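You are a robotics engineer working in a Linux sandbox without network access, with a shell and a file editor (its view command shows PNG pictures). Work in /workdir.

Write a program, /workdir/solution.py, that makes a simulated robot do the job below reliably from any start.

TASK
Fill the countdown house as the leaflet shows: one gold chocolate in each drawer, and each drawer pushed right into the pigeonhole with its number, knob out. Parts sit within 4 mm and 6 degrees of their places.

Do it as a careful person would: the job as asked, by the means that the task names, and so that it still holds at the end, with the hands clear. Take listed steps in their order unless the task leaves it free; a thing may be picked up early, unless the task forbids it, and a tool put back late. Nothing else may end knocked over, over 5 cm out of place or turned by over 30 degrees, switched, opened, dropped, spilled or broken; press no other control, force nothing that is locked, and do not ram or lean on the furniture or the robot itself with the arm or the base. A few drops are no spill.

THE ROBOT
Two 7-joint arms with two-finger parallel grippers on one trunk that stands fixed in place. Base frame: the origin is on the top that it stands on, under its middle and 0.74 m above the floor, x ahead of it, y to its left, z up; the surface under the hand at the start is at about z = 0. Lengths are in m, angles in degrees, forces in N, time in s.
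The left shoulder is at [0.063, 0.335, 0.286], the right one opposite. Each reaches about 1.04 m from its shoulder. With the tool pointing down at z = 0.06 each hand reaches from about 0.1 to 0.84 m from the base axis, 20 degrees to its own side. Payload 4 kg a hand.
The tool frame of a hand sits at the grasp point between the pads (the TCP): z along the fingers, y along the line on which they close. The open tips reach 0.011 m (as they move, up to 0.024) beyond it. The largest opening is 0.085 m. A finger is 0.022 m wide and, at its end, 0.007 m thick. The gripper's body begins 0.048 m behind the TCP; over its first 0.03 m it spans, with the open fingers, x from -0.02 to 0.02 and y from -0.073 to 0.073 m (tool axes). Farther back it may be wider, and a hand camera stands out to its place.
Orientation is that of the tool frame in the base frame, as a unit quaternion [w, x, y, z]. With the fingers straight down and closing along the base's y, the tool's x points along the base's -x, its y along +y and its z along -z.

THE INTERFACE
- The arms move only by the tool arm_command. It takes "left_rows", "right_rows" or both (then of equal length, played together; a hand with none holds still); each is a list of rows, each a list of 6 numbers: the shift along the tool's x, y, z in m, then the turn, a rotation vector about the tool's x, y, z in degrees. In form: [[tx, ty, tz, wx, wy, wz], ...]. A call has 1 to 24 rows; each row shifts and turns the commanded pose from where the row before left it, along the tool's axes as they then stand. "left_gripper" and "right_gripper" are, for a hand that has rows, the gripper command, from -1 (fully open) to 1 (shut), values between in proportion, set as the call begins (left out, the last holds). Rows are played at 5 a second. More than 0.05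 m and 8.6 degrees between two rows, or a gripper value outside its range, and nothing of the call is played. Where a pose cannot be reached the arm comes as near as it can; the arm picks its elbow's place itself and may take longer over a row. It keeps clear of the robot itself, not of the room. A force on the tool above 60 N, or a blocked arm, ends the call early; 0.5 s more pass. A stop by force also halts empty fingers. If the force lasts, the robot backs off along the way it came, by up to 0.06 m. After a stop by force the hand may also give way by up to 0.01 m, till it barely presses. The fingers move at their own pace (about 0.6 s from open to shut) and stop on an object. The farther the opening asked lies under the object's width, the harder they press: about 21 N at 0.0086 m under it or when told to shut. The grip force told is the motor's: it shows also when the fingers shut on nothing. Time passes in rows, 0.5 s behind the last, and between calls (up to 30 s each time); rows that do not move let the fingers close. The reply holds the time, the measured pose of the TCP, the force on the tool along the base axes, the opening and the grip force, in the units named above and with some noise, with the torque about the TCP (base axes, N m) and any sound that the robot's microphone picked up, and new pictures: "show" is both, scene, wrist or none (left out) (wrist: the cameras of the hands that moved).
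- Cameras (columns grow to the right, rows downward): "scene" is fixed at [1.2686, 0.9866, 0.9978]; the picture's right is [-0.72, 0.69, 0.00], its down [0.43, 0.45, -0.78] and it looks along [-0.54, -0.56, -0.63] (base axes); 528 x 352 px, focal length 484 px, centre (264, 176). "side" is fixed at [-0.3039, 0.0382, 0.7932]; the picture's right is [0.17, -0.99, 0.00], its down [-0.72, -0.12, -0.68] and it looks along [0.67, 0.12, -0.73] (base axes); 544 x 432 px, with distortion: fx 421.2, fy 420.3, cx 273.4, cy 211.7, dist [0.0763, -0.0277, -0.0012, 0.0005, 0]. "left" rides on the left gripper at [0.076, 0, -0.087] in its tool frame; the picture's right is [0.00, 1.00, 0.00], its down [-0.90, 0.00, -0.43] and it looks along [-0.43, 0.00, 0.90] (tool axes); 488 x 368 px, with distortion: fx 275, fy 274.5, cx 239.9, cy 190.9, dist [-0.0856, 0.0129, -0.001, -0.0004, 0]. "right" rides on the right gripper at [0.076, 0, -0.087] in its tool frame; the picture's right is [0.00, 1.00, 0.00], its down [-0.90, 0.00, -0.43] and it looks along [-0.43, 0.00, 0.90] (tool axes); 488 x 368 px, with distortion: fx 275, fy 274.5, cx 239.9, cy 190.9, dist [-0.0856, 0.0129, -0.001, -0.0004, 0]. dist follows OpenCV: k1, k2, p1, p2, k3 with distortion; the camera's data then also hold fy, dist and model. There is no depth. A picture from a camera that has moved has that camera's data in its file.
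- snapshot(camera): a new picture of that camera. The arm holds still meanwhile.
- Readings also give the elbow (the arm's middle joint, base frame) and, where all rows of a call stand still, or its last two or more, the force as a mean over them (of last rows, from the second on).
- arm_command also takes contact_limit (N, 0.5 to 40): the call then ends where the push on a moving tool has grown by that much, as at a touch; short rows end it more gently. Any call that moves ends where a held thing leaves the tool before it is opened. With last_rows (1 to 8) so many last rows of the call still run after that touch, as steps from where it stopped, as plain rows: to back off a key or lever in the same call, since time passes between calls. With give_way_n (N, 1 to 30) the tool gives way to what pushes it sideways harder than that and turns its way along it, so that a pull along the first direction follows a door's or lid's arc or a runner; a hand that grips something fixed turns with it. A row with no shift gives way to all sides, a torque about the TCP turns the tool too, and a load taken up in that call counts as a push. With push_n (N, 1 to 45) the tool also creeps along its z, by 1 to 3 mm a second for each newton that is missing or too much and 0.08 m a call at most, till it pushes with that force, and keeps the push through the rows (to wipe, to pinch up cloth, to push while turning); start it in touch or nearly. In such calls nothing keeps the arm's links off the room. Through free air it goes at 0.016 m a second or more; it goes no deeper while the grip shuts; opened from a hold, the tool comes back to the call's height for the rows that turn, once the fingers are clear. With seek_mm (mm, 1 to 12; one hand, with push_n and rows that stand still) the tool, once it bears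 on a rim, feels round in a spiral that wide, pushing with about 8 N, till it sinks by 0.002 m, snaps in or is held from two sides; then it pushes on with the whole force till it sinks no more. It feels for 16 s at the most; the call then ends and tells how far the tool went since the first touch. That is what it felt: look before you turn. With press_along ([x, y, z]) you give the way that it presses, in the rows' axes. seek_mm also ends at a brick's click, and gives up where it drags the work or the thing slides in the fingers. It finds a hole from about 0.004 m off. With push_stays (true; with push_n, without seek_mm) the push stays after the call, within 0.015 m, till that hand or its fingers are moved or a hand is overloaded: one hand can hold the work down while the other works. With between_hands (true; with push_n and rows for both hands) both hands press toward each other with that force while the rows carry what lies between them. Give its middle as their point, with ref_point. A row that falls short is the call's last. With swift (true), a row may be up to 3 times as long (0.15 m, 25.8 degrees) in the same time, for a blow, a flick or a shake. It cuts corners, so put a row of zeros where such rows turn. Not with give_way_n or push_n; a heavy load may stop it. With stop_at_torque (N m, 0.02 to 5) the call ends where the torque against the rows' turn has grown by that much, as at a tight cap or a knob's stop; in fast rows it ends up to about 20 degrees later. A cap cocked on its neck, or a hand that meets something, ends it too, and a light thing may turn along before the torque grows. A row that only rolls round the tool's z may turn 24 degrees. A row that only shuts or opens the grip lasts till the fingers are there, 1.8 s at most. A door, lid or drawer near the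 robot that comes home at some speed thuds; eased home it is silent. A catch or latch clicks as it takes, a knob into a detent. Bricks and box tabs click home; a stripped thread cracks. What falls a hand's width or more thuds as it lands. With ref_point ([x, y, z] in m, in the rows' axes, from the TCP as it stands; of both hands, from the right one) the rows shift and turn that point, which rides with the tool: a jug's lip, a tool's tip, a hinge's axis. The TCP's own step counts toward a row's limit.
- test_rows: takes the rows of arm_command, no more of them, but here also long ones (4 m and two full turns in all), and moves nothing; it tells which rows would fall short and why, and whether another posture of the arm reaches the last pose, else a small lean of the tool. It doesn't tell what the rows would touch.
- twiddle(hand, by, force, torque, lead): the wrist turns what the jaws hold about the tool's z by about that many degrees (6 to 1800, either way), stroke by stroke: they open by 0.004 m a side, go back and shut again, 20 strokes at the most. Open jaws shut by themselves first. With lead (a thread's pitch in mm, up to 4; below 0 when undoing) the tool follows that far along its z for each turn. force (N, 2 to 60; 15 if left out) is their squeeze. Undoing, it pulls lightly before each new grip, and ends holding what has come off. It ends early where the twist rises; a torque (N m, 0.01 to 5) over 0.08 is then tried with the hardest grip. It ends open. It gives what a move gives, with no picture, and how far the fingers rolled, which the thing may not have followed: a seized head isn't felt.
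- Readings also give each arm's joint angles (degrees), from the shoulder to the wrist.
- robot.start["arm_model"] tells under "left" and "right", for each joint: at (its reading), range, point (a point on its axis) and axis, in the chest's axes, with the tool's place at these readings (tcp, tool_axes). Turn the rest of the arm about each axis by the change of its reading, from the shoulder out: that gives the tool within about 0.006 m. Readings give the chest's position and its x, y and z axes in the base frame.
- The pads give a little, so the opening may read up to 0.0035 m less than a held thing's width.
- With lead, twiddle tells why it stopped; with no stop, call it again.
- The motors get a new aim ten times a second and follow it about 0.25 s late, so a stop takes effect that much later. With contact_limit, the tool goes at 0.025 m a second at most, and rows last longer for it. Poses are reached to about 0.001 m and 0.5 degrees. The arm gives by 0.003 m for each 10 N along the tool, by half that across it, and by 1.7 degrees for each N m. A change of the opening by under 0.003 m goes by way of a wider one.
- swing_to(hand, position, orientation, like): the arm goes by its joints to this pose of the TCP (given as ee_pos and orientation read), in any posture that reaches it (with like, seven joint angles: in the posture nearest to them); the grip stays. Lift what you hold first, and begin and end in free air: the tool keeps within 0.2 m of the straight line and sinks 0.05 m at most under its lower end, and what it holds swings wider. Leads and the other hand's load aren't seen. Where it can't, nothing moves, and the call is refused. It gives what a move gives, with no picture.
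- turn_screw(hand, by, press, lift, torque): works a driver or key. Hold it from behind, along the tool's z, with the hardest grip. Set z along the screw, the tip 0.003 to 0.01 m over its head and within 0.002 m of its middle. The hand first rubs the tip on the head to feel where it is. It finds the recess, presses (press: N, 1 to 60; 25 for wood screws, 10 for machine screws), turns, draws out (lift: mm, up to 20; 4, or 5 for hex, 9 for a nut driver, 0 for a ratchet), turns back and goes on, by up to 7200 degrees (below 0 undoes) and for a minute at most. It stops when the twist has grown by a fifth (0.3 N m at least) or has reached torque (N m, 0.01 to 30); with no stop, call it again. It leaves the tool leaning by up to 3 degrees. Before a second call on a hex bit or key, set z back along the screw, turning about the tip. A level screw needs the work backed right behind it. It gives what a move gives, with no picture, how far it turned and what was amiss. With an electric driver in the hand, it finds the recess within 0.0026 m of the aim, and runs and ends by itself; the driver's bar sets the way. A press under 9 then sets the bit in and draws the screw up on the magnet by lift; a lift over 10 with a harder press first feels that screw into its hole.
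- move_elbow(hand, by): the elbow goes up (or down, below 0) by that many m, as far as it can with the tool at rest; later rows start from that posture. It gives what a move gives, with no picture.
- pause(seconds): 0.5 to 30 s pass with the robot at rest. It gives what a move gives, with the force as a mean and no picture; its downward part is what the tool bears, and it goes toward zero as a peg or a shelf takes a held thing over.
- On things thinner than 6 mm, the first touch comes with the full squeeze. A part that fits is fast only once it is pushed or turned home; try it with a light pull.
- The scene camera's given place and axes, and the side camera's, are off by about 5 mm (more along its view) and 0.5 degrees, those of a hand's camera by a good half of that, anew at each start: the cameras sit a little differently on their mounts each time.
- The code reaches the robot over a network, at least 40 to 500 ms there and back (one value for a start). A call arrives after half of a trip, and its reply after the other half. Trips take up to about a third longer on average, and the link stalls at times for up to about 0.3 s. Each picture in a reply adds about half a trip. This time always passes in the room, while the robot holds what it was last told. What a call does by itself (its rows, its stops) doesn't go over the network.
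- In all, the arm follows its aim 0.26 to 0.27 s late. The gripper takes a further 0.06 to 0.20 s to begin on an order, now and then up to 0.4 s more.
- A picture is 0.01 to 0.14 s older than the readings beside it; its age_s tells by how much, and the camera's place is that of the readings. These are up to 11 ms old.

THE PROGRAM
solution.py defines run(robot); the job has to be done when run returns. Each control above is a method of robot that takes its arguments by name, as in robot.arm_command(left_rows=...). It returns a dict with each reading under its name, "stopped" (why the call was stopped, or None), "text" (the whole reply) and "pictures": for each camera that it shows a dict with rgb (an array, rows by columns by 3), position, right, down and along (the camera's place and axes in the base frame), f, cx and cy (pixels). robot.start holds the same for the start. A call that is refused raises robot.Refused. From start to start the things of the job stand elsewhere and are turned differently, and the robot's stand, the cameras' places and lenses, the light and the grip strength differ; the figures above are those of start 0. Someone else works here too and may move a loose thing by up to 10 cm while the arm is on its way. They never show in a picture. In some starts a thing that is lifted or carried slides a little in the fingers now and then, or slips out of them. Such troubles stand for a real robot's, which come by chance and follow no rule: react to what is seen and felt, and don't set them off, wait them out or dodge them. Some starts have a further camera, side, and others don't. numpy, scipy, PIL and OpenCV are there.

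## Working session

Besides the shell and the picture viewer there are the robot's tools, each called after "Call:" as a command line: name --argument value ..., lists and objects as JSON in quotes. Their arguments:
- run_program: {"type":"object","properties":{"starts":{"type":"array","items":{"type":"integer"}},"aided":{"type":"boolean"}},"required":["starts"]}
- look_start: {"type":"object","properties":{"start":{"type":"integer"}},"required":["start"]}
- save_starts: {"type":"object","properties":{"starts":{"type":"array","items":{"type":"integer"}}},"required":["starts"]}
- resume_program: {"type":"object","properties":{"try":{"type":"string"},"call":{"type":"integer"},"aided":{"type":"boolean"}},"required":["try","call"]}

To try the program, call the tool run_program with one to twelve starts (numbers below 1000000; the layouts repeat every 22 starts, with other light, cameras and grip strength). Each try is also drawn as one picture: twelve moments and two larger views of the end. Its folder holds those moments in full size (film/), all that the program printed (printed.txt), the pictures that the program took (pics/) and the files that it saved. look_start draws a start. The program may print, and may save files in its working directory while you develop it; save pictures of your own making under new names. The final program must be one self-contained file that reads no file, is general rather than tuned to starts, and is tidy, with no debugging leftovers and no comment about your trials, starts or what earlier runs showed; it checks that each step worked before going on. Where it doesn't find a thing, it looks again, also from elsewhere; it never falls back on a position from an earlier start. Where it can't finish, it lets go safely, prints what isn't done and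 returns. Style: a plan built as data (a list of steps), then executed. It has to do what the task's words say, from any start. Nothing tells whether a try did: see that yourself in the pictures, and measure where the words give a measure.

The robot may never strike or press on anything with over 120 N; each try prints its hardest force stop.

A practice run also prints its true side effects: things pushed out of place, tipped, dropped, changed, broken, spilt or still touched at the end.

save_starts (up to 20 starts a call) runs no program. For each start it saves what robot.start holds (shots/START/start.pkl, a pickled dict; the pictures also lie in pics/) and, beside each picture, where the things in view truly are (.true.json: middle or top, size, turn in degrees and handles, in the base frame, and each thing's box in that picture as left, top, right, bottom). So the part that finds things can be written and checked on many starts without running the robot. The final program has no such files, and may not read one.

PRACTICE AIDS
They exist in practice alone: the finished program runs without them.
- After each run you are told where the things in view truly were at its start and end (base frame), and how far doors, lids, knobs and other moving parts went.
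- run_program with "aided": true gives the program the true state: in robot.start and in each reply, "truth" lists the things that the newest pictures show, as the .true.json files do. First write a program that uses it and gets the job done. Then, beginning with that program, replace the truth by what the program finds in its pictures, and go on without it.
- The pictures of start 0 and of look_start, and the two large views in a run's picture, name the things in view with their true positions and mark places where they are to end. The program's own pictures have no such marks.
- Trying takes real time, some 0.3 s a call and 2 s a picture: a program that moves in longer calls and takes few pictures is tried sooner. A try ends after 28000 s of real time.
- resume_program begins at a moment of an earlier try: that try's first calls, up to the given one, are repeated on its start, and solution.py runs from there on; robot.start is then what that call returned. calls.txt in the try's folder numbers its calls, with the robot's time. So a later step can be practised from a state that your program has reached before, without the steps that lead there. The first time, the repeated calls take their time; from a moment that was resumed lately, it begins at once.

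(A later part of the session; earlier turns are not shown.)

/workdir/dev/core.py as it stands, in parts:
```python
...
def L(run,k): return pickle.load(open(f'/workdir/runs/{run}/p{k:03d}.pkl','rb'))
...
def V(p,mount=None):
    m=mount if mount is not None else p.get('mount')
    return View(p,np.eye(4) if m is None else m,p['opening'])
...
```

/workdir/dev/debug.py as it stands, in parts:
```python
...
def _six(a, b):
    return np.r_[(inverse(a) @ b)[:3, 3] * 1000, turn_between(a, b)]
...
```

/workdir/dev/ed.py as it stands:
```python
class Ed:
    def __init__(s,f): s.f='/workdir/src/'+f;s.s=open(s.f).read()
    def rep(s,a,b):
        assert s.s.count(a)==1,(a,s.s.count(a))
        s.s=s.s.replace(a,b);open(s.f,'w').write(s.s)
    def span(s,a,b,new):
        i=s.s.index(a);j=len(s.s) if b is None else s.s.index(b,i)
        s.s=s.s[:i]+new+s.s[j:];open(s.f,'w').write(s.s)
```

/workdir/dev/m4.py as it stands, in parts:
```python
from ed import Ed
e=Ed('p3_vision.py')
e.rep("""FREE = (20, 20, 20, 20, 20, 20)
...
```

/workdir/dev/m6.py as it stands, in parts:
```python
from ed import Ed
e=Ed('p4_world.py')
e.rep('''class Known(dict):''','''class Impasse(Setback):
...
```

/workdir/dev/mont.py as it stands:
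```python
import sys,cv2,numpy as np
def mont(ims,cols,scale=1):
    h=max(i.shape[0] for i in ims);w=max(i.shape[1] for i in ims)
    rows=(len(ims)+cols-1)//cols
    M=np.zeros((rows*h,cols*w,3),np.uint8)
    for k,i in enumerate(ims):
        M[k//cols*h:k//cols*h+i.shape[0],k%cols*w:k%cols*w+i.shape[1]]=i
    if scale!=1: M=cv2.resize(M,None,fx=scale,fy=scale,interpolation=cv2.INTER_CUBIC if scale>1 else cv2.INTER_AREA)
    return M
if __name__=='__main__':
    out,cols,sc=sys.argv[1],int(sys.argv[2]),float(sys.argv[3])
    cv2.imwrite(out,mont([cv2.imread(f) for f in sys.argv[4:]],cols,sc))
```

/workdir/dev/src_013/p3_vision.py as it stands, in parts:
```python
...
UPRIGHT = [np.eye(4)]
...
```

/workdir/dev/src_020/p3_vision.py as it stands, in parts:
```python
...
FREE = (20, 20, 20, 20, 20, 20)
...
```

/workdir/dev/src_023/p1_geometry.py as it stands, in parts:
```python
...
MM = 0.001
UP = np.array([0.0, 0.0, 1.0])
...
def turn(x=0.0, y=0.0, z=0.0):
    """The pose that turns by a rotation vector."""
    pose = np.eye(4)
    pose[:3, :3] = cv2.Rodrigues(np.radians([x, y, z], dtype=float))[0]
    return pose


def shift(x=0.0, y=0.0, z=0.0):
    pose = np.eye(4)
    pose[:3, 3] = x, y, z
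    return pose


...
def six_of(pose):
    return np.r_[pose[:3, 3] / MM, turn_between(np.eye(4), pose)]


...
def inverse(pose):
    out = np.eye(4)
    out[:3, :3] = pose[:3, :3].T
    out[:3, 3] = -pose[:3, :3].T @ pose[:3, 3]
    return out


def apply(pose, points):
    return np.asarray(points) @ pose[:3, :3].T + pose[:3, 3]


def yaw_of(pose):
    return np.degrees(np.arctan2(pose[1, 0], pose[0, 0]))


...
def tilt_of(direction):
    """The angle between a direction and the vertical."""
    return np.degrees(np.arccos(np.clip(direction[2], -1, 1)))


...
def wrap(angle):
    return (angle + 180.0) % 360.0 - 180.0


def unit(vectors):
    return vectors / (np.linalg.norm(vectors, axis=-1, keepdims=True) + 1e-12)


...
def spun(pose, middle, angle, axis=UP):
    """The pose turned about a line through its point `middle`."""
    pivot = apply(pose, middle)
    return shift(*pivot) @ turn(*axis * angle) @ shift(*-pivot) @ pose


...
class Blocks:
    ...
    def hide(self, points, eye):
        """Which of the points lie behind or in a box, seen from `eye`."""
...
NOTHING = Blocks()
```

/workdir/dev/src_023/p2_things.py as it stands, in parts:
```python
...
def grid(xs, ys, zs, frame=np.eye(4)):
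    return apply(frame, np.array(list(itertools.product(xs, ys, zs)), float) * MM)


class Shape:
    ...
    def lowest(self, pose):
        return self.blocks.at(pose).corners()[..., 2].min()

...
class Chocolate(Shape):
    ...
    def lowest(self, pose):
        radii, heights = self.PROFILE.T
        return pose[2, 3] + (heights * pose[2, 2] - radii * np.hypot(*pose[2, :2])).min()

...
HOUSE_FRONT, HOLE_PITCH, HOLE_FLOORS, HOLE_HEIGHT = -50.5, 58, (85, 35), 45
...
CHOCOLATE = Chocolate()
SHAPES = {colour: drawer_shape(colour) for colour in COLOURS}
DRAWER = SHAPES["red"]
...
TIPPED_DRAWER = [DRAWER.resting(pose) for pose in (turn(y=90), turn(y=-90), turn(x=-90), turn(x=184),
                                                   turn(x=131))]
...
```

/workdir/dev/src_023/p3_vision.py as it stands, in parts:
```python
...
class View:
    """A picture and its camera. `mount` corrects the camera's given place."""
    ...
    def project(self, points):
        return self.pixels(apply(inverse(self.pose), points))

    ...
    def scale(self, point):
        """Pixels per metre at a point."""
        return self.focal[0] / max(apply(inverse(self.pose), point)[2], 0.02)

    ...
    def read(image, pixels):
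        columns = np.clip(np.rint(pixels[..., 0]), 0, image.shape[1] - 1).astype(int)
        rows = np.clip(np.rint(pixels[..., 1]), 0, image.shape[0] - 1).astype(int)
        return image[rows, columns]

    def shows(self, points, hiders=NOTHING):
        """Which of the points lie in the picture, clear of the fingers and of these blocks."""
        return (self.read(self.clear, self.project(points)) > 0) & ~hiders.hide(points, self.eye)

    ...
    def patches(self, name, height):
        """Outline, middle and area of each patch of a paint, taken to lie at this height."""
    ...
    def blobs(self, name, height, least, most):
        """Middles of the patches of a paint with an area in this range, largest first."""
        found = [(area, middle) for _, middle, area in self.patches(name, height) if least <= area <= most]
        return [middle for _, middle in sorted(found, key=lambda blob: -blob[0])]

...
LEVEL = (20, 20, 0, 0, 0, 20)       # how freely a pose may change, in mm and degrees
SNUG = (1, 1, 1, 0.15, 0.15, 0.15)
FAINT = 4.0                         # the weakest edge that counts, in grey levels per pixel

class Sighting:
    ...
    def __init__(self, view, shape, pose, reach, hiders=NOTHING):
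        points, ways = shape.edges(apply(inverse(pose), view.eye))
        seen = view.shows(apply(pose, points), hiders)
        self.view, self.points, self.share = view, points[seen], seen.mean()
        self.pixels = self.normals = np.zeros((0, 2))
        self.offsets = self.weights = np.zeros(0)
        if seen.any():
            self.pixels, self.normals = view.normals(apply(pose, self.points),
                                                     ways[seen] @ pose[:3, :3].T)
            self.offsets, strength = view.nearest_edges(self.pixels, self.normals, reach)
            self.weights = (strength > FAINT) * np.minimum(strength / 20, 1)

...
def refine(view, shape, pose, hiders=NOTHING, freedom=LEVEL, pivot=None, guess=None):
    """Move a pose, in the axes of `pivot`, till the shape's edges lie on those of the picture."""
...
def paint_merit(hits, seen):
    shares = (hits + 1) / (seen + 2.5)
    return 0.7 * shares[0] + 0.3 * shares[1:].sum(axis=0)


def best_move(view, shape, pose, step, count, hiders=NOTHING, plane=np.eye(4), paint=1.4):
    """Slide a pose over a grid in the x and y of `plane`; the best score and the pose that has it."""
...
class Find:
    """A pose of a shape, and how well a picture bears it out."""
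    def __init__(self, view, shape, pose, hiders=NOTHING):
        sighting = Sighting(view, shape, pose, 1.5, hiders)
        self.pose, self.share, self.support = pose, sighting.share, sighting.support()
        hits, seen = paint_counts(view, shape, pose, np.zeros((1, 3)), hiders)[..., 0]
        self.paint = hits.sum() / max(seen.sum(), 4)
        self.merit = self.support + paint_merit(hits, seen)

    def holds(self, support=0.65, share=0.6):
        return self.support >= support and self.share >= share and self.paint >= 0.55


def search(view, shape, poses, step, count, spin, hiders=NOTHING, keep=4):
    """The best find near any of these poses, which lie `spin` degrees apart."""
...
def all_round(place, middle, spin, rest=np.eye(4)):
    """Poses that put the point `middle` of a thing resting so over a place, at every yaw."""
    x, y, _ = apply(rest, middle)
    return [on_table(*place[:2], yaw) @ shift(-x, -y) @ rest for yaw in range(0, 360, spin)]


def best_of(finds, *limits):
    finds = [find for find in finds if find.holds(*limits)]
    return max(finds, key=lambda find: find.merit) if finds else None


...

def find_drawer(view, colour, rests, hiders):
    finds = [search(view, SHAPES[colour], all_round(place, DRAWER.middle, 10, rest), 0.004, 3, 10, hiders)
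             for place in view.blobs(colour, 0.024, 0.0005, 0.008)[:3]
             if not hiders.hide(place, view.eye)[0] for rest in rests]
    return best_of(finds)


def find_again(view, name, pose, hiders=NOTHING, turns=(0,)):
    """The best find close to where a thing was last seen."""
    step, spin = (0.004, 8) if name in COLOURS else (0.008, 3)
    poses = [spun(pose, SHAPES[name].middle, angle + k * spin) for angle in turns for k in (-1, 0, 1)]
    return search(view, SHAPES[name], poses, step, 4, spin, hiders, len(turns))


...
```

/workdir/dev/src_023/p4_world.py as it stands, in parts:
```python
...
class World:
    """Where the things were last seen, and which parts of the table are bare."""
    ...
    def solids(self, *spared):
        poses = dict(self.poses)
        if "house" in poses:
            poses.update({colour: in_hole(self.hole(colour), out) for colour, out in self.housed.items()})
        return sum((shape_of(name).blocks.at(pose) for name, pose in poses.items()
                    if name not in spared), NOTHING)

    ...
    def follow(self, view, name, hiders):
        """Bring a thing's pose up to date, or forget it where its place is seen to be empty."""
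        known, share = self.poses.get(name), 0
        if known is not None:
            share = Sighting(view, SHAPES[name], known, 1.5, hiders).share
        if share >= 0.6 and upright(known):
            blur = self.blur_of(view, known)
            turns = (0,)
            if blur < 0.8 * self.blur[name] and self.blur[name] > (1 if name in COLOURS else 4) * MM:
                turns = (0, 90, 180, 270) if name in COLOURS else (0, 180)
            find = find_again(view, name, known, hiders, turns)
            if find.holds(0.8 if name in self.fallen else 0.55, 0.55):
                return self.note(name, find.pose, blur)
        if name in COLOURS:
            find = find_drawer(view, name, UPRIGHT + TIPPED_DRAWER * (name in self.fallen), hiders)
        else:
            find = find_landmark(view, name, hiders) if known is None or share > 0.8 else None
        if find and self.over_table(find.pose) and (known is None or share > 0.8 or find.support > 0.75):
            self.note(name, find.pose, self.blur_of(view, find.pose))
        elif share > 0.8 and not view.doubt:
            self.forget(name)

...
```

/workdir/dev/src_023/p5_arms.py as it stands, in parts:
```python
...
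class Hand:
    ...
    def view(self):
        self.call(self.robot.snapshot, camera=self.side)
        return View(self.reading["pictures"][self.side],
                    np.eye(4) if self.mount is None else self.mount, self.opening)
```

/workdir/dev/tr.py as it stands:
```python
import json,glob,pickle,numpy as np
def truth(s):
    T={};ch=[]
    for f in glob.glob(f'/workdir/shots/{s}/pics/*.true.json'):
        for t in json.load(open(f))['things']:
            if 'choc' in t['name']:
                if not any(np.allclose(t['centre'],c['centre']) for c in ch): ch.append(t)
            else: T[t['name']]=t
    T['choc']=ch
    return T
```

View /workdir/runs/023_start103/film.png

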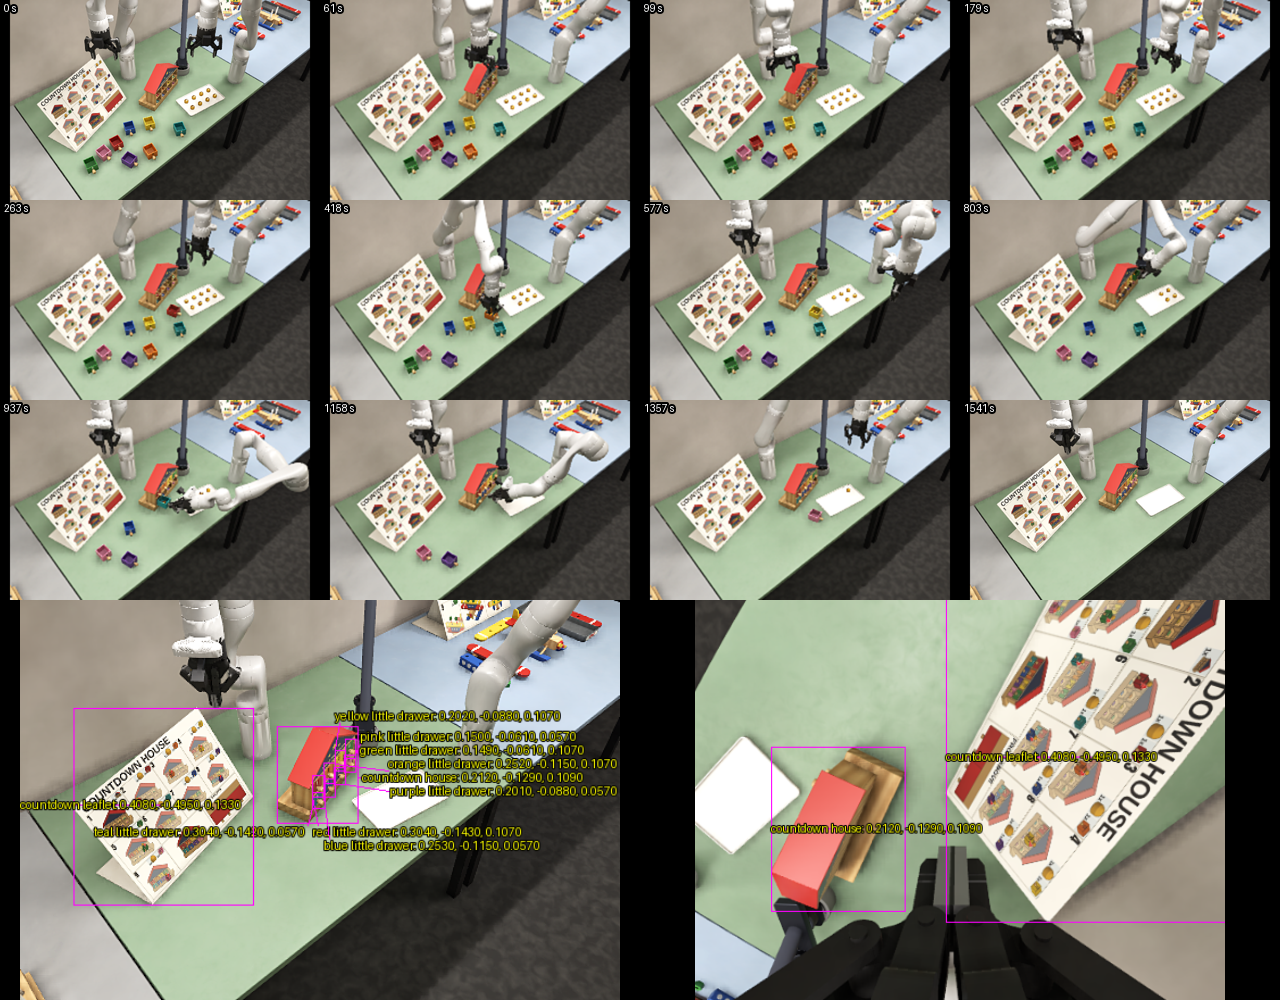

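```bash
cd /workdir; export OMP_NUM_THREADS=1; cat > dev/t34.py <<'EOF'
exec(open('/workdir/dev/core.py').read())
import json
from PIL import Image
ms={}
for k in range(20,60):
    p=L('024_start103',k);ms[p['cam']]=p['mount'];H=p['world']['poses']['house']
print({k:six_of(m) for k,m in ms.items()})
front=H@shift(0,HOUSE_FRONT*MM,.085)
for f in sorted(_g.glob('/workdir/runs/023_start103/pics/*_left.json'))+sorted(_g.glob('/workdir/runs/023_start103/pics/*_right.json')):
    p=json.load(open(f));cam=f.split('_')[-1][:-5];p['rgb']=np.array(Image.open(f[:-4]+'png').convert('RGB'))
    loc=apply(inverse(H),p['position']);al=H[:3,:3].T@p['along']
    if loc[1]>-.25 and al[1]>0.3 and abs(loc[0])<.2 and loc[2]<.3:
        v=View(p,ms[cam],0.0145);T=refine(v,SHAPES['house'],H,NOTHING,SNUG,front);fd=Find(v,SHAPES['house'],T)
        print(f[-14:-5],(loc*1000).round(),'%.2f %.2f'%(fd.support,fd.share),_six(front,T@inverse(H)@front).round(1),p['age_s'])
EOF
python dev/t34.py | cut -c1-130
```

```text
{'left': array([ 3.83,  0.38,  3.39, -0.03, -0.28,  0.14]), 'right': array([ 2.1 , -3.22,  2.91,  0.09, -0.13,  0.24])}
/124_left [ -86. -176.  228.] 0.78 0.66 [ 0.1 -0.1  0.5  0.1  0.   0.1] 0.033
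/126_left [ -88. -168.  228.] 0.76 0.67 [ 0.2 -0.   0.4  0.1  0.  -0. ] 0.044
/134_left [ -89. -156.  262.] 0.96 0.76 [ 0.1 -0.3  0.5  0.  -0.  -0. ] 0.05
/240_left [  27. -173.  226.] 0.78 0.76 [ 0.3 -0.1  0.2  0.1  0.   0. ] 0.047
/242_left [  25. -170.  231.] 0.80 0.77 [ 0.2 -0.2  0.2  0.1 -0.   0. ] 0.049
/244_left [  26. -169.  229.] 0.78 0.76 [ 0.1 -0.2  0.4  0.1 -0.   0. ] 0.041
/246_left [  26. -171.  230.] 0.84 0.77 [ 0.1 -0.4  0.2  0.1 -0.   0. ] 0.029
/253_left [  25. -163.  263.] 0.91 0.90 [ 0.2 -0.2  0.3  0.1 -0.  -0.1] 0.043
/255_left [  34. -154.  240.] 0.90 0.80 [-0.  -0.2  0.2  0.1  0.   0. ] 0.045
/260_left [  34. -155.  240.] 0.91 0.81 [ 0.3 -0.3  0.4  0.1 -0.  -0. ] 0.041
/385_left [ -88. -174.  179.] 0.81 0.40 [ 0.1 -0.3 -0.  -0.   0.1 -0. ] 0.037
/388_left [ -88. -170.  178.] 0.79 0.39 [ 0.3 -0.3  0.1 -0.   0.1 -0. ] 0.048
/390_left [ -88. -169.  179.] 0.78 0.40 [ 0.2 -0.4  0.1  0.   0.1 -0. ] 0.029
/397_left [ -88. -160.  212.] 0.84 0.58 [ 0.3 -0.1  0.1  0.1 -0.   0. ] 0.021
/399_left [ -89. -150.  190.] 0.80 0.50 [ 0.3 -0.2  0.2  0.1  0.   0. ] 0.039
/404_left [ -88. -150.  190.] 0.84 0.50 [ 0.1 -0.3  0.4  0.1  0.   0. ] 0.048
/447_left [ -31. -172.  178.] 0.86 0.54 [ 0.  -0.5  0.  -0.   0.  -0. ] 0.02
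/449_left [ -33. -171.  178.] 0.79 0.54 [ 0.8 -0.3  0.2  0.1 -0.  -0.1] 0.039
/452_left [ -33. -170.  179.] 0.82 0.54 [ 0.1 -0.3 -0.1  0.1  0.  -0. ] 0.039
/454_left [ -33. -170.  178.] 0.82 0.55 [ 0.1 -0.2 -0.1  0.   0.  -0. ] 0.021
/456_left [ -33. -171.  177.] 0.80 0.54 [ 0.3 -0.3  0.1  0.1  0.  -0. ] 0.049
/459_left [ -32. -172.  176.] 0.82 0.54 [ 0.2  0.1 -0.   0.   0.   0. ] 0.026
/463_left [ -32. -170.  177.] 0.82 0.55 [ 0.2 -0.3  0.2  0.1 -0.  -0. ] 0.04
/478_left [ -30. -173.  178.] 0.81 0.54 [ 0.3 -0.2 -0.2 -0.   0.  -0. ] 0.038
/480_left [ -33. -169.  179.] 0.77 0.55 [ 0.3 -0.1  0.   0.  -0.  -0. ] 0.03
/482_left [ -31. -168.  179.] 0.81 0.54 [ 0.2 -0.1 -0.1  0.  -0.   0. ] 0.018
/488_left [ -32. -167.  212.] 0.88 0.72 [ 0.3 -0.1  0.2  0.1 -0.  -0. ] 0.033
/490_left [ -22. -159.  189.] 0.84 0.69 [ 0.3 -0.2  0.3  0.1 -0.  -0. ] 0.051
/496_left [ -21. -159.  190.] 0.84 0.69 [ 0.1 -0.2  0.3  0.1 -0.  -0. ] 0.045
/538_left [  39. -172.  177.] 0.82 0.52 [ 0.2 -0.4 -0.   0.1 -0.  -0. ] 0.032
/540_left [  36. -167.  177.] 0.79 0.52 [ 0.  -0.3  0.1  0.  -0.  -0. ] 0.034
/542_left [  34. -169.  177.] 0.81 0.52 [ 0.2 -0.4  0.  -0.   0.  -0. ] 0.022
/545_left [  35. -170.  177.] 0.81 0.53 [ 0.2 -0.3  0.1  0.1 -0.  -0. ] 0.037
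/552_left [  33. -155.  211.] 0.87 0.71 [ 0.1 -0.5  0.3  0.1 -0.   0. ] 0.03
```

```bash
cd /workdir; export OMP_NUM_THREADS=1; sed -i 's/al\[1\]>0.3 and abs(loc\[0\])<.2 and loc\[2\]<.3/al[1]>0.1 and .06<loc[0]<.2 and loc[2]<.3/' dev/t34.py; python dev/t34.py | cut -c1-130; grep -n "^house" runs/024_start103/log.txt | sed -n '12,19p' | cut -c1-100
```

```text
{'left': array([ 3.83,  0.38,  3.39, -0.03, -0.28,  0.14]), 'right': array([ 2.1 , -3.22,  2.91,  0.09, -0.13,  0.24])}
306_right [  91. -126.  233.] 0.34 0.54 [-0.3  0.5  0.9 -0.  -0.1  0.1] 0.028
308_right [  88. -123.  234.] 0.56 0.55 [-1.3  1.4  0.9  0.1  0.  -0.1] 0.032
328_right [  84. -129.  233.] 0.58 0.54 [-1.3  1.1  0.8  0.1 -0.  -0.1] 0.019
330_right [  85. -122.  235.] 0.43 0.55 [-0.9  0.9  0.4 -0.  -0.1  0.1] 0.051
338_right [  85. -113.  285.] 0.68 0.70 [-1.5  1.5  0.7  0.1  0.  -0.2] 0.043
340_right [  83. -122.  251.] 0.67 0.62 [-1.3  1.5  1.1  0.1  0.  -0.1] 0.041
345_right [  83. -122.  251.] 0.85 0.61 [-1.4  1.4  1.3  0.1  0.  -0.1] 0.026
591_right [ 118. -127.  184.] 0.45 0.37 [-0.8  0.7  0.2  0.1 -0.1 -0.2] 0.04
593_right [ 118. -122.  184.] 0.60 0.41 [-0.5  0.4 -2.2  0.  -0.  -0.2] 0.032
596_right [ 118. -120.  184.] 0.59 0.38 [-1.   0.6  1.6  0.1 -0.1 -0.2] 0.049
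616_right [ 112. -128.  183.] 0.47 0.37 [-0.9  0.6  0.3  0.  -0.1 -0.1] 0.041
618_right [ 112. -125.  183.] 0.60 0.39 [-0.3  0.4 -2.   0.1 -0.  -0.2] 0.049
625_right [ 125. -117.  230.] 0.76 0.64 [-1.4  1.2  1.3  0.1  0.  -0.1] 0.045
627_right [ 110. -122.  198.] 0.50 0.48 [-1.2  1.2 -0.7  0.  -0.1 -0.1] 0.047
632_right [ 110. -121.  198.] 0.55 0.49 [-1.4  1.3 -0.6  0.1 -0.1 -0.1] 0.034
400:house [-1.1  1.7  0.8  0.1  0.  -0. ] 0.8285714285714286 0.23728813559322035 1.0
415:house [-1.2  1.7  1.1 -0.1  0.1 -0.1] 0.8636363636363636 0.4827586206896552 1.0
421:house [-1.3  1.6  1.   0.2  0.  -0.1] 0.9105691056910569 0.41694915254237286 1.0
432:house [-1.4  1.9  1.4  0.2  0.  -0.1] 0.9214285714285714 0.4745762711864407 1.0
559:house [-1.6  1.2  1.  -0.   0.1 -0.1] 0.8529411764705882 0.22895622895622897 1.0
566:house [-1.4  1.5  0.8  0.  -0.  -0. ] 0.9137931034482759 0.19594594594594594 1.0
573:house [-1.4  1.1  0.7 -0.  -0.  -0. ] 0.8983050847457628 0.19932432432432431 1.0
588:house [-1.5  1.9  1.1  0.1 -0.  -0. ] 0.9051094890510949 0.46440677966101696 1.0
```

```bash
cd /workdir; export OMP_NUM_THREADS=1; cat > dev/m8.py <<'EOF'
from ed import Ed
e=Ed('p3_vision.py')
e.rep('''SNUG = (1, 1, 1, 0.15, 0.15, 0.15)
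''','''FREE = (20,) * 6
SNUG = (1.5, 1.5, 1.5, 0.15, 0.15, 0.15)
''')
e.span('def find_drawer(','def find_again(','''def find_drawer(view, colour, hiders):
    finds = [search(view, SHAPES[colour], all_round(place, DRAWER.middle, 10), 0.004, 3, 10, hiders)
             for place in view.blobs(colour, 0.024, 0.0005, 0.008)[:3]
             if not hiders.hide(place, view.eye)[0]]
    return best_of(finds)


def poses_within(view, outline, place):
    """Poses of a drawer, at any slant, whose outline in a picture is much like this one."""
    ways, random = CHOCOLATE.CIRCLE[::2, :2], np.random.default_rng(0)
    spans = (outline[:, 0] @ ways.T).max(axis=0) + 0.5
    corners = grid((-24.8, 24.8), (0, 56.9), (0, 38)) - DRAWER.middle

    def fitted(turns, middles):
        for _ in range(3):
            pixels = view.project(middles[:, None] + corners @ turns.as_matrix().transpose(0, 2, 1))
            errors = (pixels @ ways.T).max(axis=1) - spans
            rays = (middles - view.eye) * (1 + errors.mean(axis=1, keepdims=True) / spans.mean())
            aside = errors @ ways / len(ways) * 2 / view.focal @ view.pose[:3, :2].T
            middles = view.eye + rays - aside * (rays @ view.pose[:3, 2:3])
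        return turns, middles, errors.std(axis=1) + 1000 * np.maximum(0.012 - middles[:, 2], 0)

    turns, middles, errors = fitted(Rotation.from_quat(random.normal(size=(3000, 4))), place[None])
    kept, quaternions = [], turns.as_quat()
    for index in np.argsort(errors)[:600]:
        if len(kept) < 60 and (np.abs(quaternions[kept] @ quaternions[index]) < 0.98).all():
            kept.append(index)
    for spread in (6, 3, 2, 1):
        kept = np.repeat(kept, 20)
        changes = random.normal(0, spread, (len(kept), 3)) * (np.arange(len(kept)) % 20 > 0)[:, None]
        turns, middles, errors = fitted(Rotation.from_rotvec(changes, degrees=True) * turns[kept],
                                        middles[kept])
        kept = errors.reshape(-1, 20).argmin(axis=1) + np.arange(0, len(kept), 20)
    return [shift(*middles[index]) @ turn(*turns[int(index)].as_rotvec(degrees=True))
            @ shift(*-DRAWER.middle) for index in kept]


def find_fallen(view, colour, hiders, guesses=()):
    """The best find of a drawer that may lie, lean or stand on something."""
    shape, poses = SHAPES[colour], list(guesses)
    for outline, place, area in view.patches(colour, 0.024):
        if 0.001 < area < 0.009 and not hiders.hide(place, view.eye)[0]:
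            rough = [best_move(view, shape, pose, 0.002, 1, hiders)
                     for pose in poses_within(view, outline, place)]
            poses += [pose for _, pose in sorted(rough, key=lambda tried: -tried[0])[:16]]
    for keep in (6, 1):
        finds = [Find(view, shape, refine(view, shape, pose, hiders, FREE, pose @ shift(*shape.middle)),
                      hiders) for pose in poses]
        finds = sorted((find for find in finds if -0.008 < shape.lowest(find.pose) < 0.05),
                       key=lambda find: -find.merit)
        poses = [find.pose for find in finds[:keep]]
    return best_of(finds, 0.7)


''')
e=Ed('p4_world.py')
e.rep("find_drawer(view, name, UPRIGHT + TIPPED_DRAWER * (name in self.fallen), hiders)","find_drawer(view, name, hiders)")
EOF
cd dev; PYTHONPATH=. python m8.py; cd ..; cat > dev/t35.py <<'EOF'
"""free fit vs level fit on drawers"""
exec(open('/workdir/dev/core.py').read())
np.set_printoptions(precision=1)
def hid(p,c):
    w=World();w.poses.update(p['world']['poses']);w.housed.update(p['world']['housed']);return w.solids(c)
ims=[]
mode=sys.argv[1]
for d in sorted(_g.glob('/workdir/runs/'+sys.argv[2]+'*')):
    run=d[14:];seen=set();n=0
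    for k in range(12,len(_g.glob(d+'/p*.pkl')),1 if mode=='odd' else 7):
        p=L(run,k);v=None
        for t in p['truth']:
            if 'drawer' not in t['name']: continue
            c=t['name'].split()[0]
            if c in p['world']['housed'] or p['last'][p['cam']+'_grip_force']>2: continue
            odd=t['tilt']>3 or t['centre'][2]>0.023
            if odd!=(mode=='odd'): continue
            v=v or V(p);key=(c,tuple(t['centre']),tuple((v.eye*10).round()))
            if key in seen or v.scale(t['centre'])<650 or not v.shows(np.array(t['centre'])+grid((-35,35),(-35,35),(0,))).all(): continue
            seen.add(key);H=hid(p,c);t0=time.process_time()
            f=find_fallen(v,c,H);dt=time.process_time()-t0;l=find_drawer(v,c,H)
            s='%s:%d %s sc %.0f true %d/%d level %s'%(run[9:],k,c,v.scale(t['centre']),t['tilt'],t['centre'][2]*1000,l and '%.2f/%.2f'%(l.support,l.merit))
            if f:
                e=(apply(f.pose,(0,.0195,.0205))-t['centre'])*1000
                s+=' free %.2f/%.2f tilt %.0f low %.1f err %s dyaw %.0f %.1fs'%(f.support,f.merit,tilt_of(f.pose[:3,2]),DRAWER.lowest(f.pose)*1000,e,wrap(yaw_of(f.pose)-t['yaw']),dt)
            print(s,flush=True)
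EOF
python dev/t35.py odd 022 > dev/o1.txt; wc -l dev/o1.txt; awk 'NR%2==1' dev/o1.txt | head -70
```

```text
86 dev/o1.txt
12:14 red sc 1007 true 40/46 level None free 0.87/1.79 tilt 41 low 3.6 err [ 0.2 -0.5 -0.5] dyaw -0 0.3s
14:76 green sc 1107 true 7/63 level None free 0.85/1.73 tilt 7 low 23.6 err [ -0.   -1.5 -14.4] dyaw -1 0.3s
14:131 green sc 768 true 7/63 level 0.79/1.34 free 0.85/1.60 tilt 8 low 14.7 err [  1.5   0.5 -22.1] dyaw -1 0.3s
14:146 green sc 1835 true 7/63 level None
15:16 red sc 975 true 51/35 level None free 0.90/1.66 tilt 126 low -4.2 err [-4.7 -2.1 -5.5] dyaw 179 0.3s
15:18 red sc 652 true 51/35 level None free 0.88/1.70 tilt 146 low -0.6 err [-11.9  -7.9  -2. ] dyaw -0 0.3s
15:41 red sc 727 true 90/25 level None
15:74 green sc 1427 true 14/27 level None free 0.92/1.81 tilt 163 low -0.5 err [ 11.5 -15.2  -1.6] dyaw 2 0.3s
15:84 red sc 939 true 90/25 level None free 0.93/1.68 tilt 90 low 3.7 err [-4.4  2.   5.8] dyaw 101 0.3s
15:88 green sc 1088 true 14/27 level None free 0.97/1.75 tilt 17 low 2.2 err [3.4 1.7 2.5] dyaw 1 0.2s
15:90 green sc 736 true 14/27 level None free 0.75/1.40 tilt 96 low 10.2 err [ 10.4 -10.3  21.1] dyaw 87 0.3s
15:130 red sc 1039 true 90/25 level None free 0.89/1.57 tilt 90 low 0.9 err [-0.3  4.1  1. ] dyaw 132 0.3s
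15:150 red sc 654 true 90/25 level None free 0.95/1.65 tilt 93 low 8.7 err [  2.1 -11.2  21.8] dyaw 93 0.2s
18:25 red sc 768 true 90/38 level 0.69/1.40 free 0.97/1.73 tilt 90 low -2.8 err [-1.8 -1.3 -3.1] dyaw 0 0.5s
18:47 red sc 1037 true 90/38 level 0.77/1.44 free 0.72/1.46 tilt 168 low 10.7 err [-10.2   4.1  -2.7] dyaw -64 0.3s
18:53 red sc 667 true 90/38 level None free 0.94/1.60 tilt 90 low 5.0 err [-1.1  1.5  4.9] dyaw -1 0.5s
20:45 orange sc 1394 true 13/26 level 0.80/1.39 free 0.82/1.53 tilt 166 low 0.8 err [-9.   2.4 -0.1] dyaw 179 0.5s
20:49 orange sc 1463 true 13/26 level 0.80/1.72 free 0.87/1.60 tilt 170 low -0.5 err [-3.5  2.7 -3. ] dyaw -178 0.3s
20:65 orange sc 1626 true 13/26 level None free 0.93/1.73 tilt 166 low -1.3 err [-3.2 -1.1 -2.2] dyaw 180 0.3s
20:68 orange sc 705 true 13/26 level 0.73/1.48 free 0.88/1.64 tilt 92 low 30.8 err [-14.1 -16.8  42.8] dyaw -87 0.3s
20:72 orange sc 697 true 13/26 level 0.67/1.49 free 0.85/1.63 tilt 100 low 0.1 err [-3.1  1.9  2. ] dyaw -178 0.3s
20:77 orange sc 1919 true 12/26 level None free 1.00/1.71 tilt 13 low -0.2 err [  3.8 -17.9   0.7] dyaw 180 0.3s
20:80 orange sc 1925 true 12/26 level 0.74/1.58 free 0.75/1.48 tilt 155 low -7.3 err [-3.4 -0.6 -5.5] dyaw -180 0.3s
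20:86 orange sc 1415 true 14/26 level None free 0.77/1.51 tilt 154 low 0.4 err [-6.8 -0.6  3.7] dyaw 178 0.3s
20:92 orange sc 701 true 14/26 level 0.81/1.71 free 0.90/1.81 tilt 15 low -2.5 err [ 1.3  0.9 -2.1] dyaw 0 0.3s
20:120 orange sc 671 true 14/26 level 0.69/1.55
20:121 yellow sc 1418 true 13/26 level None free 1.00/1.87 tilt 13 low 0.7 err [1.1 0.8 0.2] dyaw 0 0.3s
20:123 yellow sc 1479 true 13/26 level None
20:125 yellow sc 1830 true 13/26 level None free 0.99/1.93 tilt 13 low 0.6 err [1.4 0.8 0.2] dyaw 0 0.3s
20:128 yellow sc 747 true 13/26 level 0.80/1.63 free 0.95/1.84 tilt 174 low 0.7 err [ 2.2  2.3 -3.2] dyaw -179 0.3s
20:130 yellow sc 2011 true 12/26 level 0.66/1.43 free 0.94/1.83 tilt 12 low 0.1 err [ 0.6  0.5 -0.5] dyaw 0 0.3s
20:135 orange sc 699 true 13/26 level 0.74/1.62 free 0.89/1.59 tilt 13 low -2.1 err [  8.4 -14.4  -2.1] dyaw 180 0.3s
20:137 yellow sc 651 true 12/26 level 0.82/1.59 free 0.96/1.66 tilt 82 low 18.5 err [-20.1  10.7  31.8] dyaw 86 0.3s
20:141 yellow sc 753 true 12/26 level 0.79/1.64 free 0.97/1.70 tilt 94 low 29.4 err [-2.6 -4.6 41.5] dyaw 91 0.3s
20:143 orange sc 707 true 13/26 level 0.83/1.58 free 0.95/1.69 tilt 72 low 13.9 err [  7.8 -10.   31.6] dyaw -91 0.3s
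20:149 yellow sc 1877 true 13/26 level None free 0.96/1.78 tilt 13 low 0.4 err [ 0.8  0.6 -0. ] dyaw 0 0.3s
20:153 yellow sc 1348 true 13/26 level 0.74/1.62 free 0.95/1.84 tilt 172 low -2.1 err [ 1.1  3.2 -5.3] dyaw -179 0.3s
20:155 yellow sc 1425 true 13/26 level None free 0.99/1.85 tilt 14 low 0.3 err [0.4 1.3 0.1] dyaw -0 0.3s
20:165 yellow sc 1260 true 13/26 level None free 0.93/1.81 tilt 13 low 0.8 err [-0.4  1.1  0.6] dyaw -0 0.3s
20:174 yellow sc 1205 true 13/26 level None free 0.77/1.55 tilt 16 low 6.6 err [3.2 9.4 7.4] dyaw -1 0.3s
20:259 purple sc 1534 true 13/29 level None free 0.98/1.89 tilt 14 low -0.4 err [ 1.1  0.5 -0.4] dyaw 0 0.3s
20:262 purple sc 706 true 13/29 level 0.65/1.49 free 0.82/1.66 tilt 65 low 1.8 err [-2.6  2.5  5.2] dyaw 13 0.3s
20:266 purple sc 660 true 13/29 level 0.71/1.56 free 0.87/1.76 tilt 179 low -5.1 err [  0.3   0.7 -14.1] dyaw 179 0.3s
```

```bash
cd /workdir; export OMP_NUM_THREADS=1; cat > dev/m9.py <<'EOF'
from ed import Ed
e=Ed('p3_vision.py')
e.rep('''        self.merit = self.support + paint_merit(hits, seen)
''','''        self.merit = self.support + paint_merit(hits, seen)
        # between slants, the pose counts for more that accounts for more of the edges
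        self.weight = ((2 * self.support - 1) * sighting.length / 0.3
                       + 2 * paint_merit(hits, seen) + 0.1 * pose[2, 2])
''')
e.rep('''        self.offsets = self.weights = np.zeros(0)
''','''        self.offsets = self.weights = np.zeros(0)
        self.length = 5 * MM * np.linalg.norm(np.cross(
            ways[seen], unit(apply(inverse(pose), view.eye) - self.points)), axis=1).sum()
''')
e.span('def find_fallen(','def find_again(','''def find_fallen(view, colour, hiders, guesses=()):
    """The best find of a drawer that may lie, lean or stand on something."""
    shape, poses = SHAPES[colour], list(guesses)
    for outline, place, area in view.patches(colour, 0.024):
        if 0.001 < area < 0.009 and not hiders.hide(place, view.eye)[0]:
            poses += poses_within(view, outline, place)
    for keep in (5, 3, 1):
        finds = [Find(view, shape, refine(view, shape, pose, hiders, FREE, pose @ shift(*shape.middle)),
                      hiders) for pose in poses]
        finds = sorted((find for find in finds if -0.008 < shape.lowest(find.pose) < 0.05),
                       key=lambda find: -find.weight)
        poses = [shift(*(find.pose[:3, 3] - view.eye) * nearer) @ spun(find.pose, shape.middle, angle, axis)
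                 for find in finds[:keep] for nearer, angle, axis in
                 [(0, 0, UP), (0.04, 0, UP), (-0.04, 0, UP)] + [(0, 180, axis) for axis in find.pose[:3, :3].T]]
    return finds[0] if finds and finds[0].holds(0.7) else None


''')
EOF
cd dev; PYTHONPATH=. python m9.py; cd ..; sed -i "s/(l.support,l.merit)/(l.support,l.weight)/; s/(f.support,f.merit,/(f.support,f.weight,/" dev/t35.py; cat > dev/t36.py <<'EOF'
import re,sys
ok=bad=none=0
for l in open(sys.argv[1]):
    m=re.search(r'sc (\d+) true (\d+)/.*tilt (\d+) low \S+ err \[([^]]*)\] dyaw (\S+)',l)
    if not m: none+=1;print('NONE',l,end='');continue
    e=max(abs(float(x)) for x in m.group(4).split());sc=int(m.group(1))
    if abs(int(m.group(2))-int(m.group(3)))<8 and (abs(float(m.group(5)))<8 or int(m.group(2))>45) and e<max(3,8000/sc): ok+=1
    else: bad+=1;print('BAD',l,end='')
print(ok,bad,none)
EOF
python dev/t35.py odd 022 > dev/o1.txt; python dev/t36.py dev/o1.txt; tail -1 dev/o1.txt
```

```text
BAD 14:131 green sc 768 true 7/63 level 0.79/2.11 free 0.91/2.95 tilt 12 low 14.9 err [  1.4   2.2 -20. ] dyaw -0 1.0s
BAD 14:137 green sc 753 true 7/63 level None free 0.90/2.66 tilt 6 low 14.9 err [  0.7   1.4 -23.2] dyaw 0 1.0s
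NONE 14:146 green sc 1835 true 7/63 level None
NONE 15:41 red sc 727 true 90/25 level None
BAD 15:73 green sc 947 true 14/27 level None free 0.87/2.13 tilt 92 low -3.9 err [  3.3 -11.    7. ] dyaw -94 1.0s
BAD 15:74 green sc 1427 true 14/27 level None free 0.92/2.38 tilt 164 low -0.5 err [ 11.4 -15.3  -1.6] dyaw 2 1.0s
BAD 15:90 green sc 736 true 14/27 level None free 0.77/2.26 tilt 17 low -6.6 err [  3.1 -17.3  -6.8] dyaw -179 1.1s
BAD 15:150 red sc 654 true 90/25 level None free 0.94/2.20 tilt 91 low 1.7 err [ 2.8 -8.6 14.8] dyaw -84 0.9s
BAD 18:24 red sc 927 true 90/38 level None free 0.98/2.59 tilt 81 low -4.7 err [-4.1 -1.8 -1.1] dyaw -1 1.7s
NONE 18:47 red sc 1037 true 90/38 level 0.77/2.00
BAD 20:45 orange sc 1394 true 13/26 level 0.80/1.91 free 0.81/2.50 tilt 15 low 2.6 err [-7.7  2.7  3.3] dyaw 1 1.6s
NONE 20:47 orange sc 1437 true 13/26 level None
BAD 20:49 orange sc 1463 true 13/26 level 0.80/2.82 free 0.76/2.46 tilt 11 low 7.2 err [-2.4  3.6  9.1] dyaw 1 1.1s
BAD 20:75 orange sc 1945 true 12/26 level None free 0.72/2.48 tilt 22 low -7.5 err [-0.9  0.4 -3.8] dyaw -1 1.0s
BAD 20:77 orange sc 1919 true 12/26 level None free 0.77/2.54 tilt 1 low 6.9 err [3.2 0.2 2.1] dyaw -0 1.0s
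BAD 20:80 orange sc 1925 true 12/26 level 0.74/2.51 free 0.85/2.76 tilt 20 low 0.0 err [-1.3 -1.   2.2] dyaw -0 1.0s
BAD 20:85 orange sc 946 true 14/26 level None free 0.97/2.92 tilt 15 low -2.4 err [  6.4 -16.3  -2.2] dyaw -179 1.1s
BAD 20:92 orange sc 701 true 14/26 level 0.81/2.86 free 0.92/2.78 tilt 59 low -6.4 err [5.7 2.3 0.1] dyaw -3 1.1s
BAD 20:120 yellow sc 698 true 13/26 level 0.74/2.38 free 1.00/2.44 tilt 72 low 34.5 err [-10.9  -5.2  51.8] dyaw -89 1.0s
BAD 20:124 orange sc 716 true 14/26 level 0.90/3.00 free 0.98/3.05 tilt 5 low 2.5 err [ 1.3  0.3 -0.8] dyaw 0 1.0s
BAD 20:128 orange sc 735 true 14/26 level 0.68/2.48 free 0.78/2.35 tilt 83 low 12.1 err [-12.5  -0.3  16.5] dyaw 55 1.1s
BAD 20:137 yellow sc 651 true 12/26 level 0.82/2.51 free 0.96/2.55 tilt 82 low 18.3 err [-20.1  10.7  31.6] dyaw 86 1.0s
BAD 20:143 orange sc 707 true 13/26 level 0.83/2.65 free 0.92/2.69 tilt 85 low -7.4 err [ 5.   4.5 -4.2] dyaw 35 0.9s
NONE 20:174 yellow sc 1205 true 13/26 level None
BAD 20:258 purple sc 930 true 13/29 level 0.74/2.46 free 0.98/3.44 tilt 5 low -1.8 err [-3.5  0.  -6.6] dyaw 1 0.9s
BAD 20:262 purple sc 706 true 13/29 level 0.65/2.25 free 0.91/2.36 tilt 99 low 28.5 err [  1.7 -13.   37.1] dyaw -87 0.9s
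60 21 5
20:282 purple sc 1044 true 12/28 level None free 0.88/2.79 tilt 13 low -0.8 err [-1.8  0.4 -0.2] dyaw -0 0.9s
```

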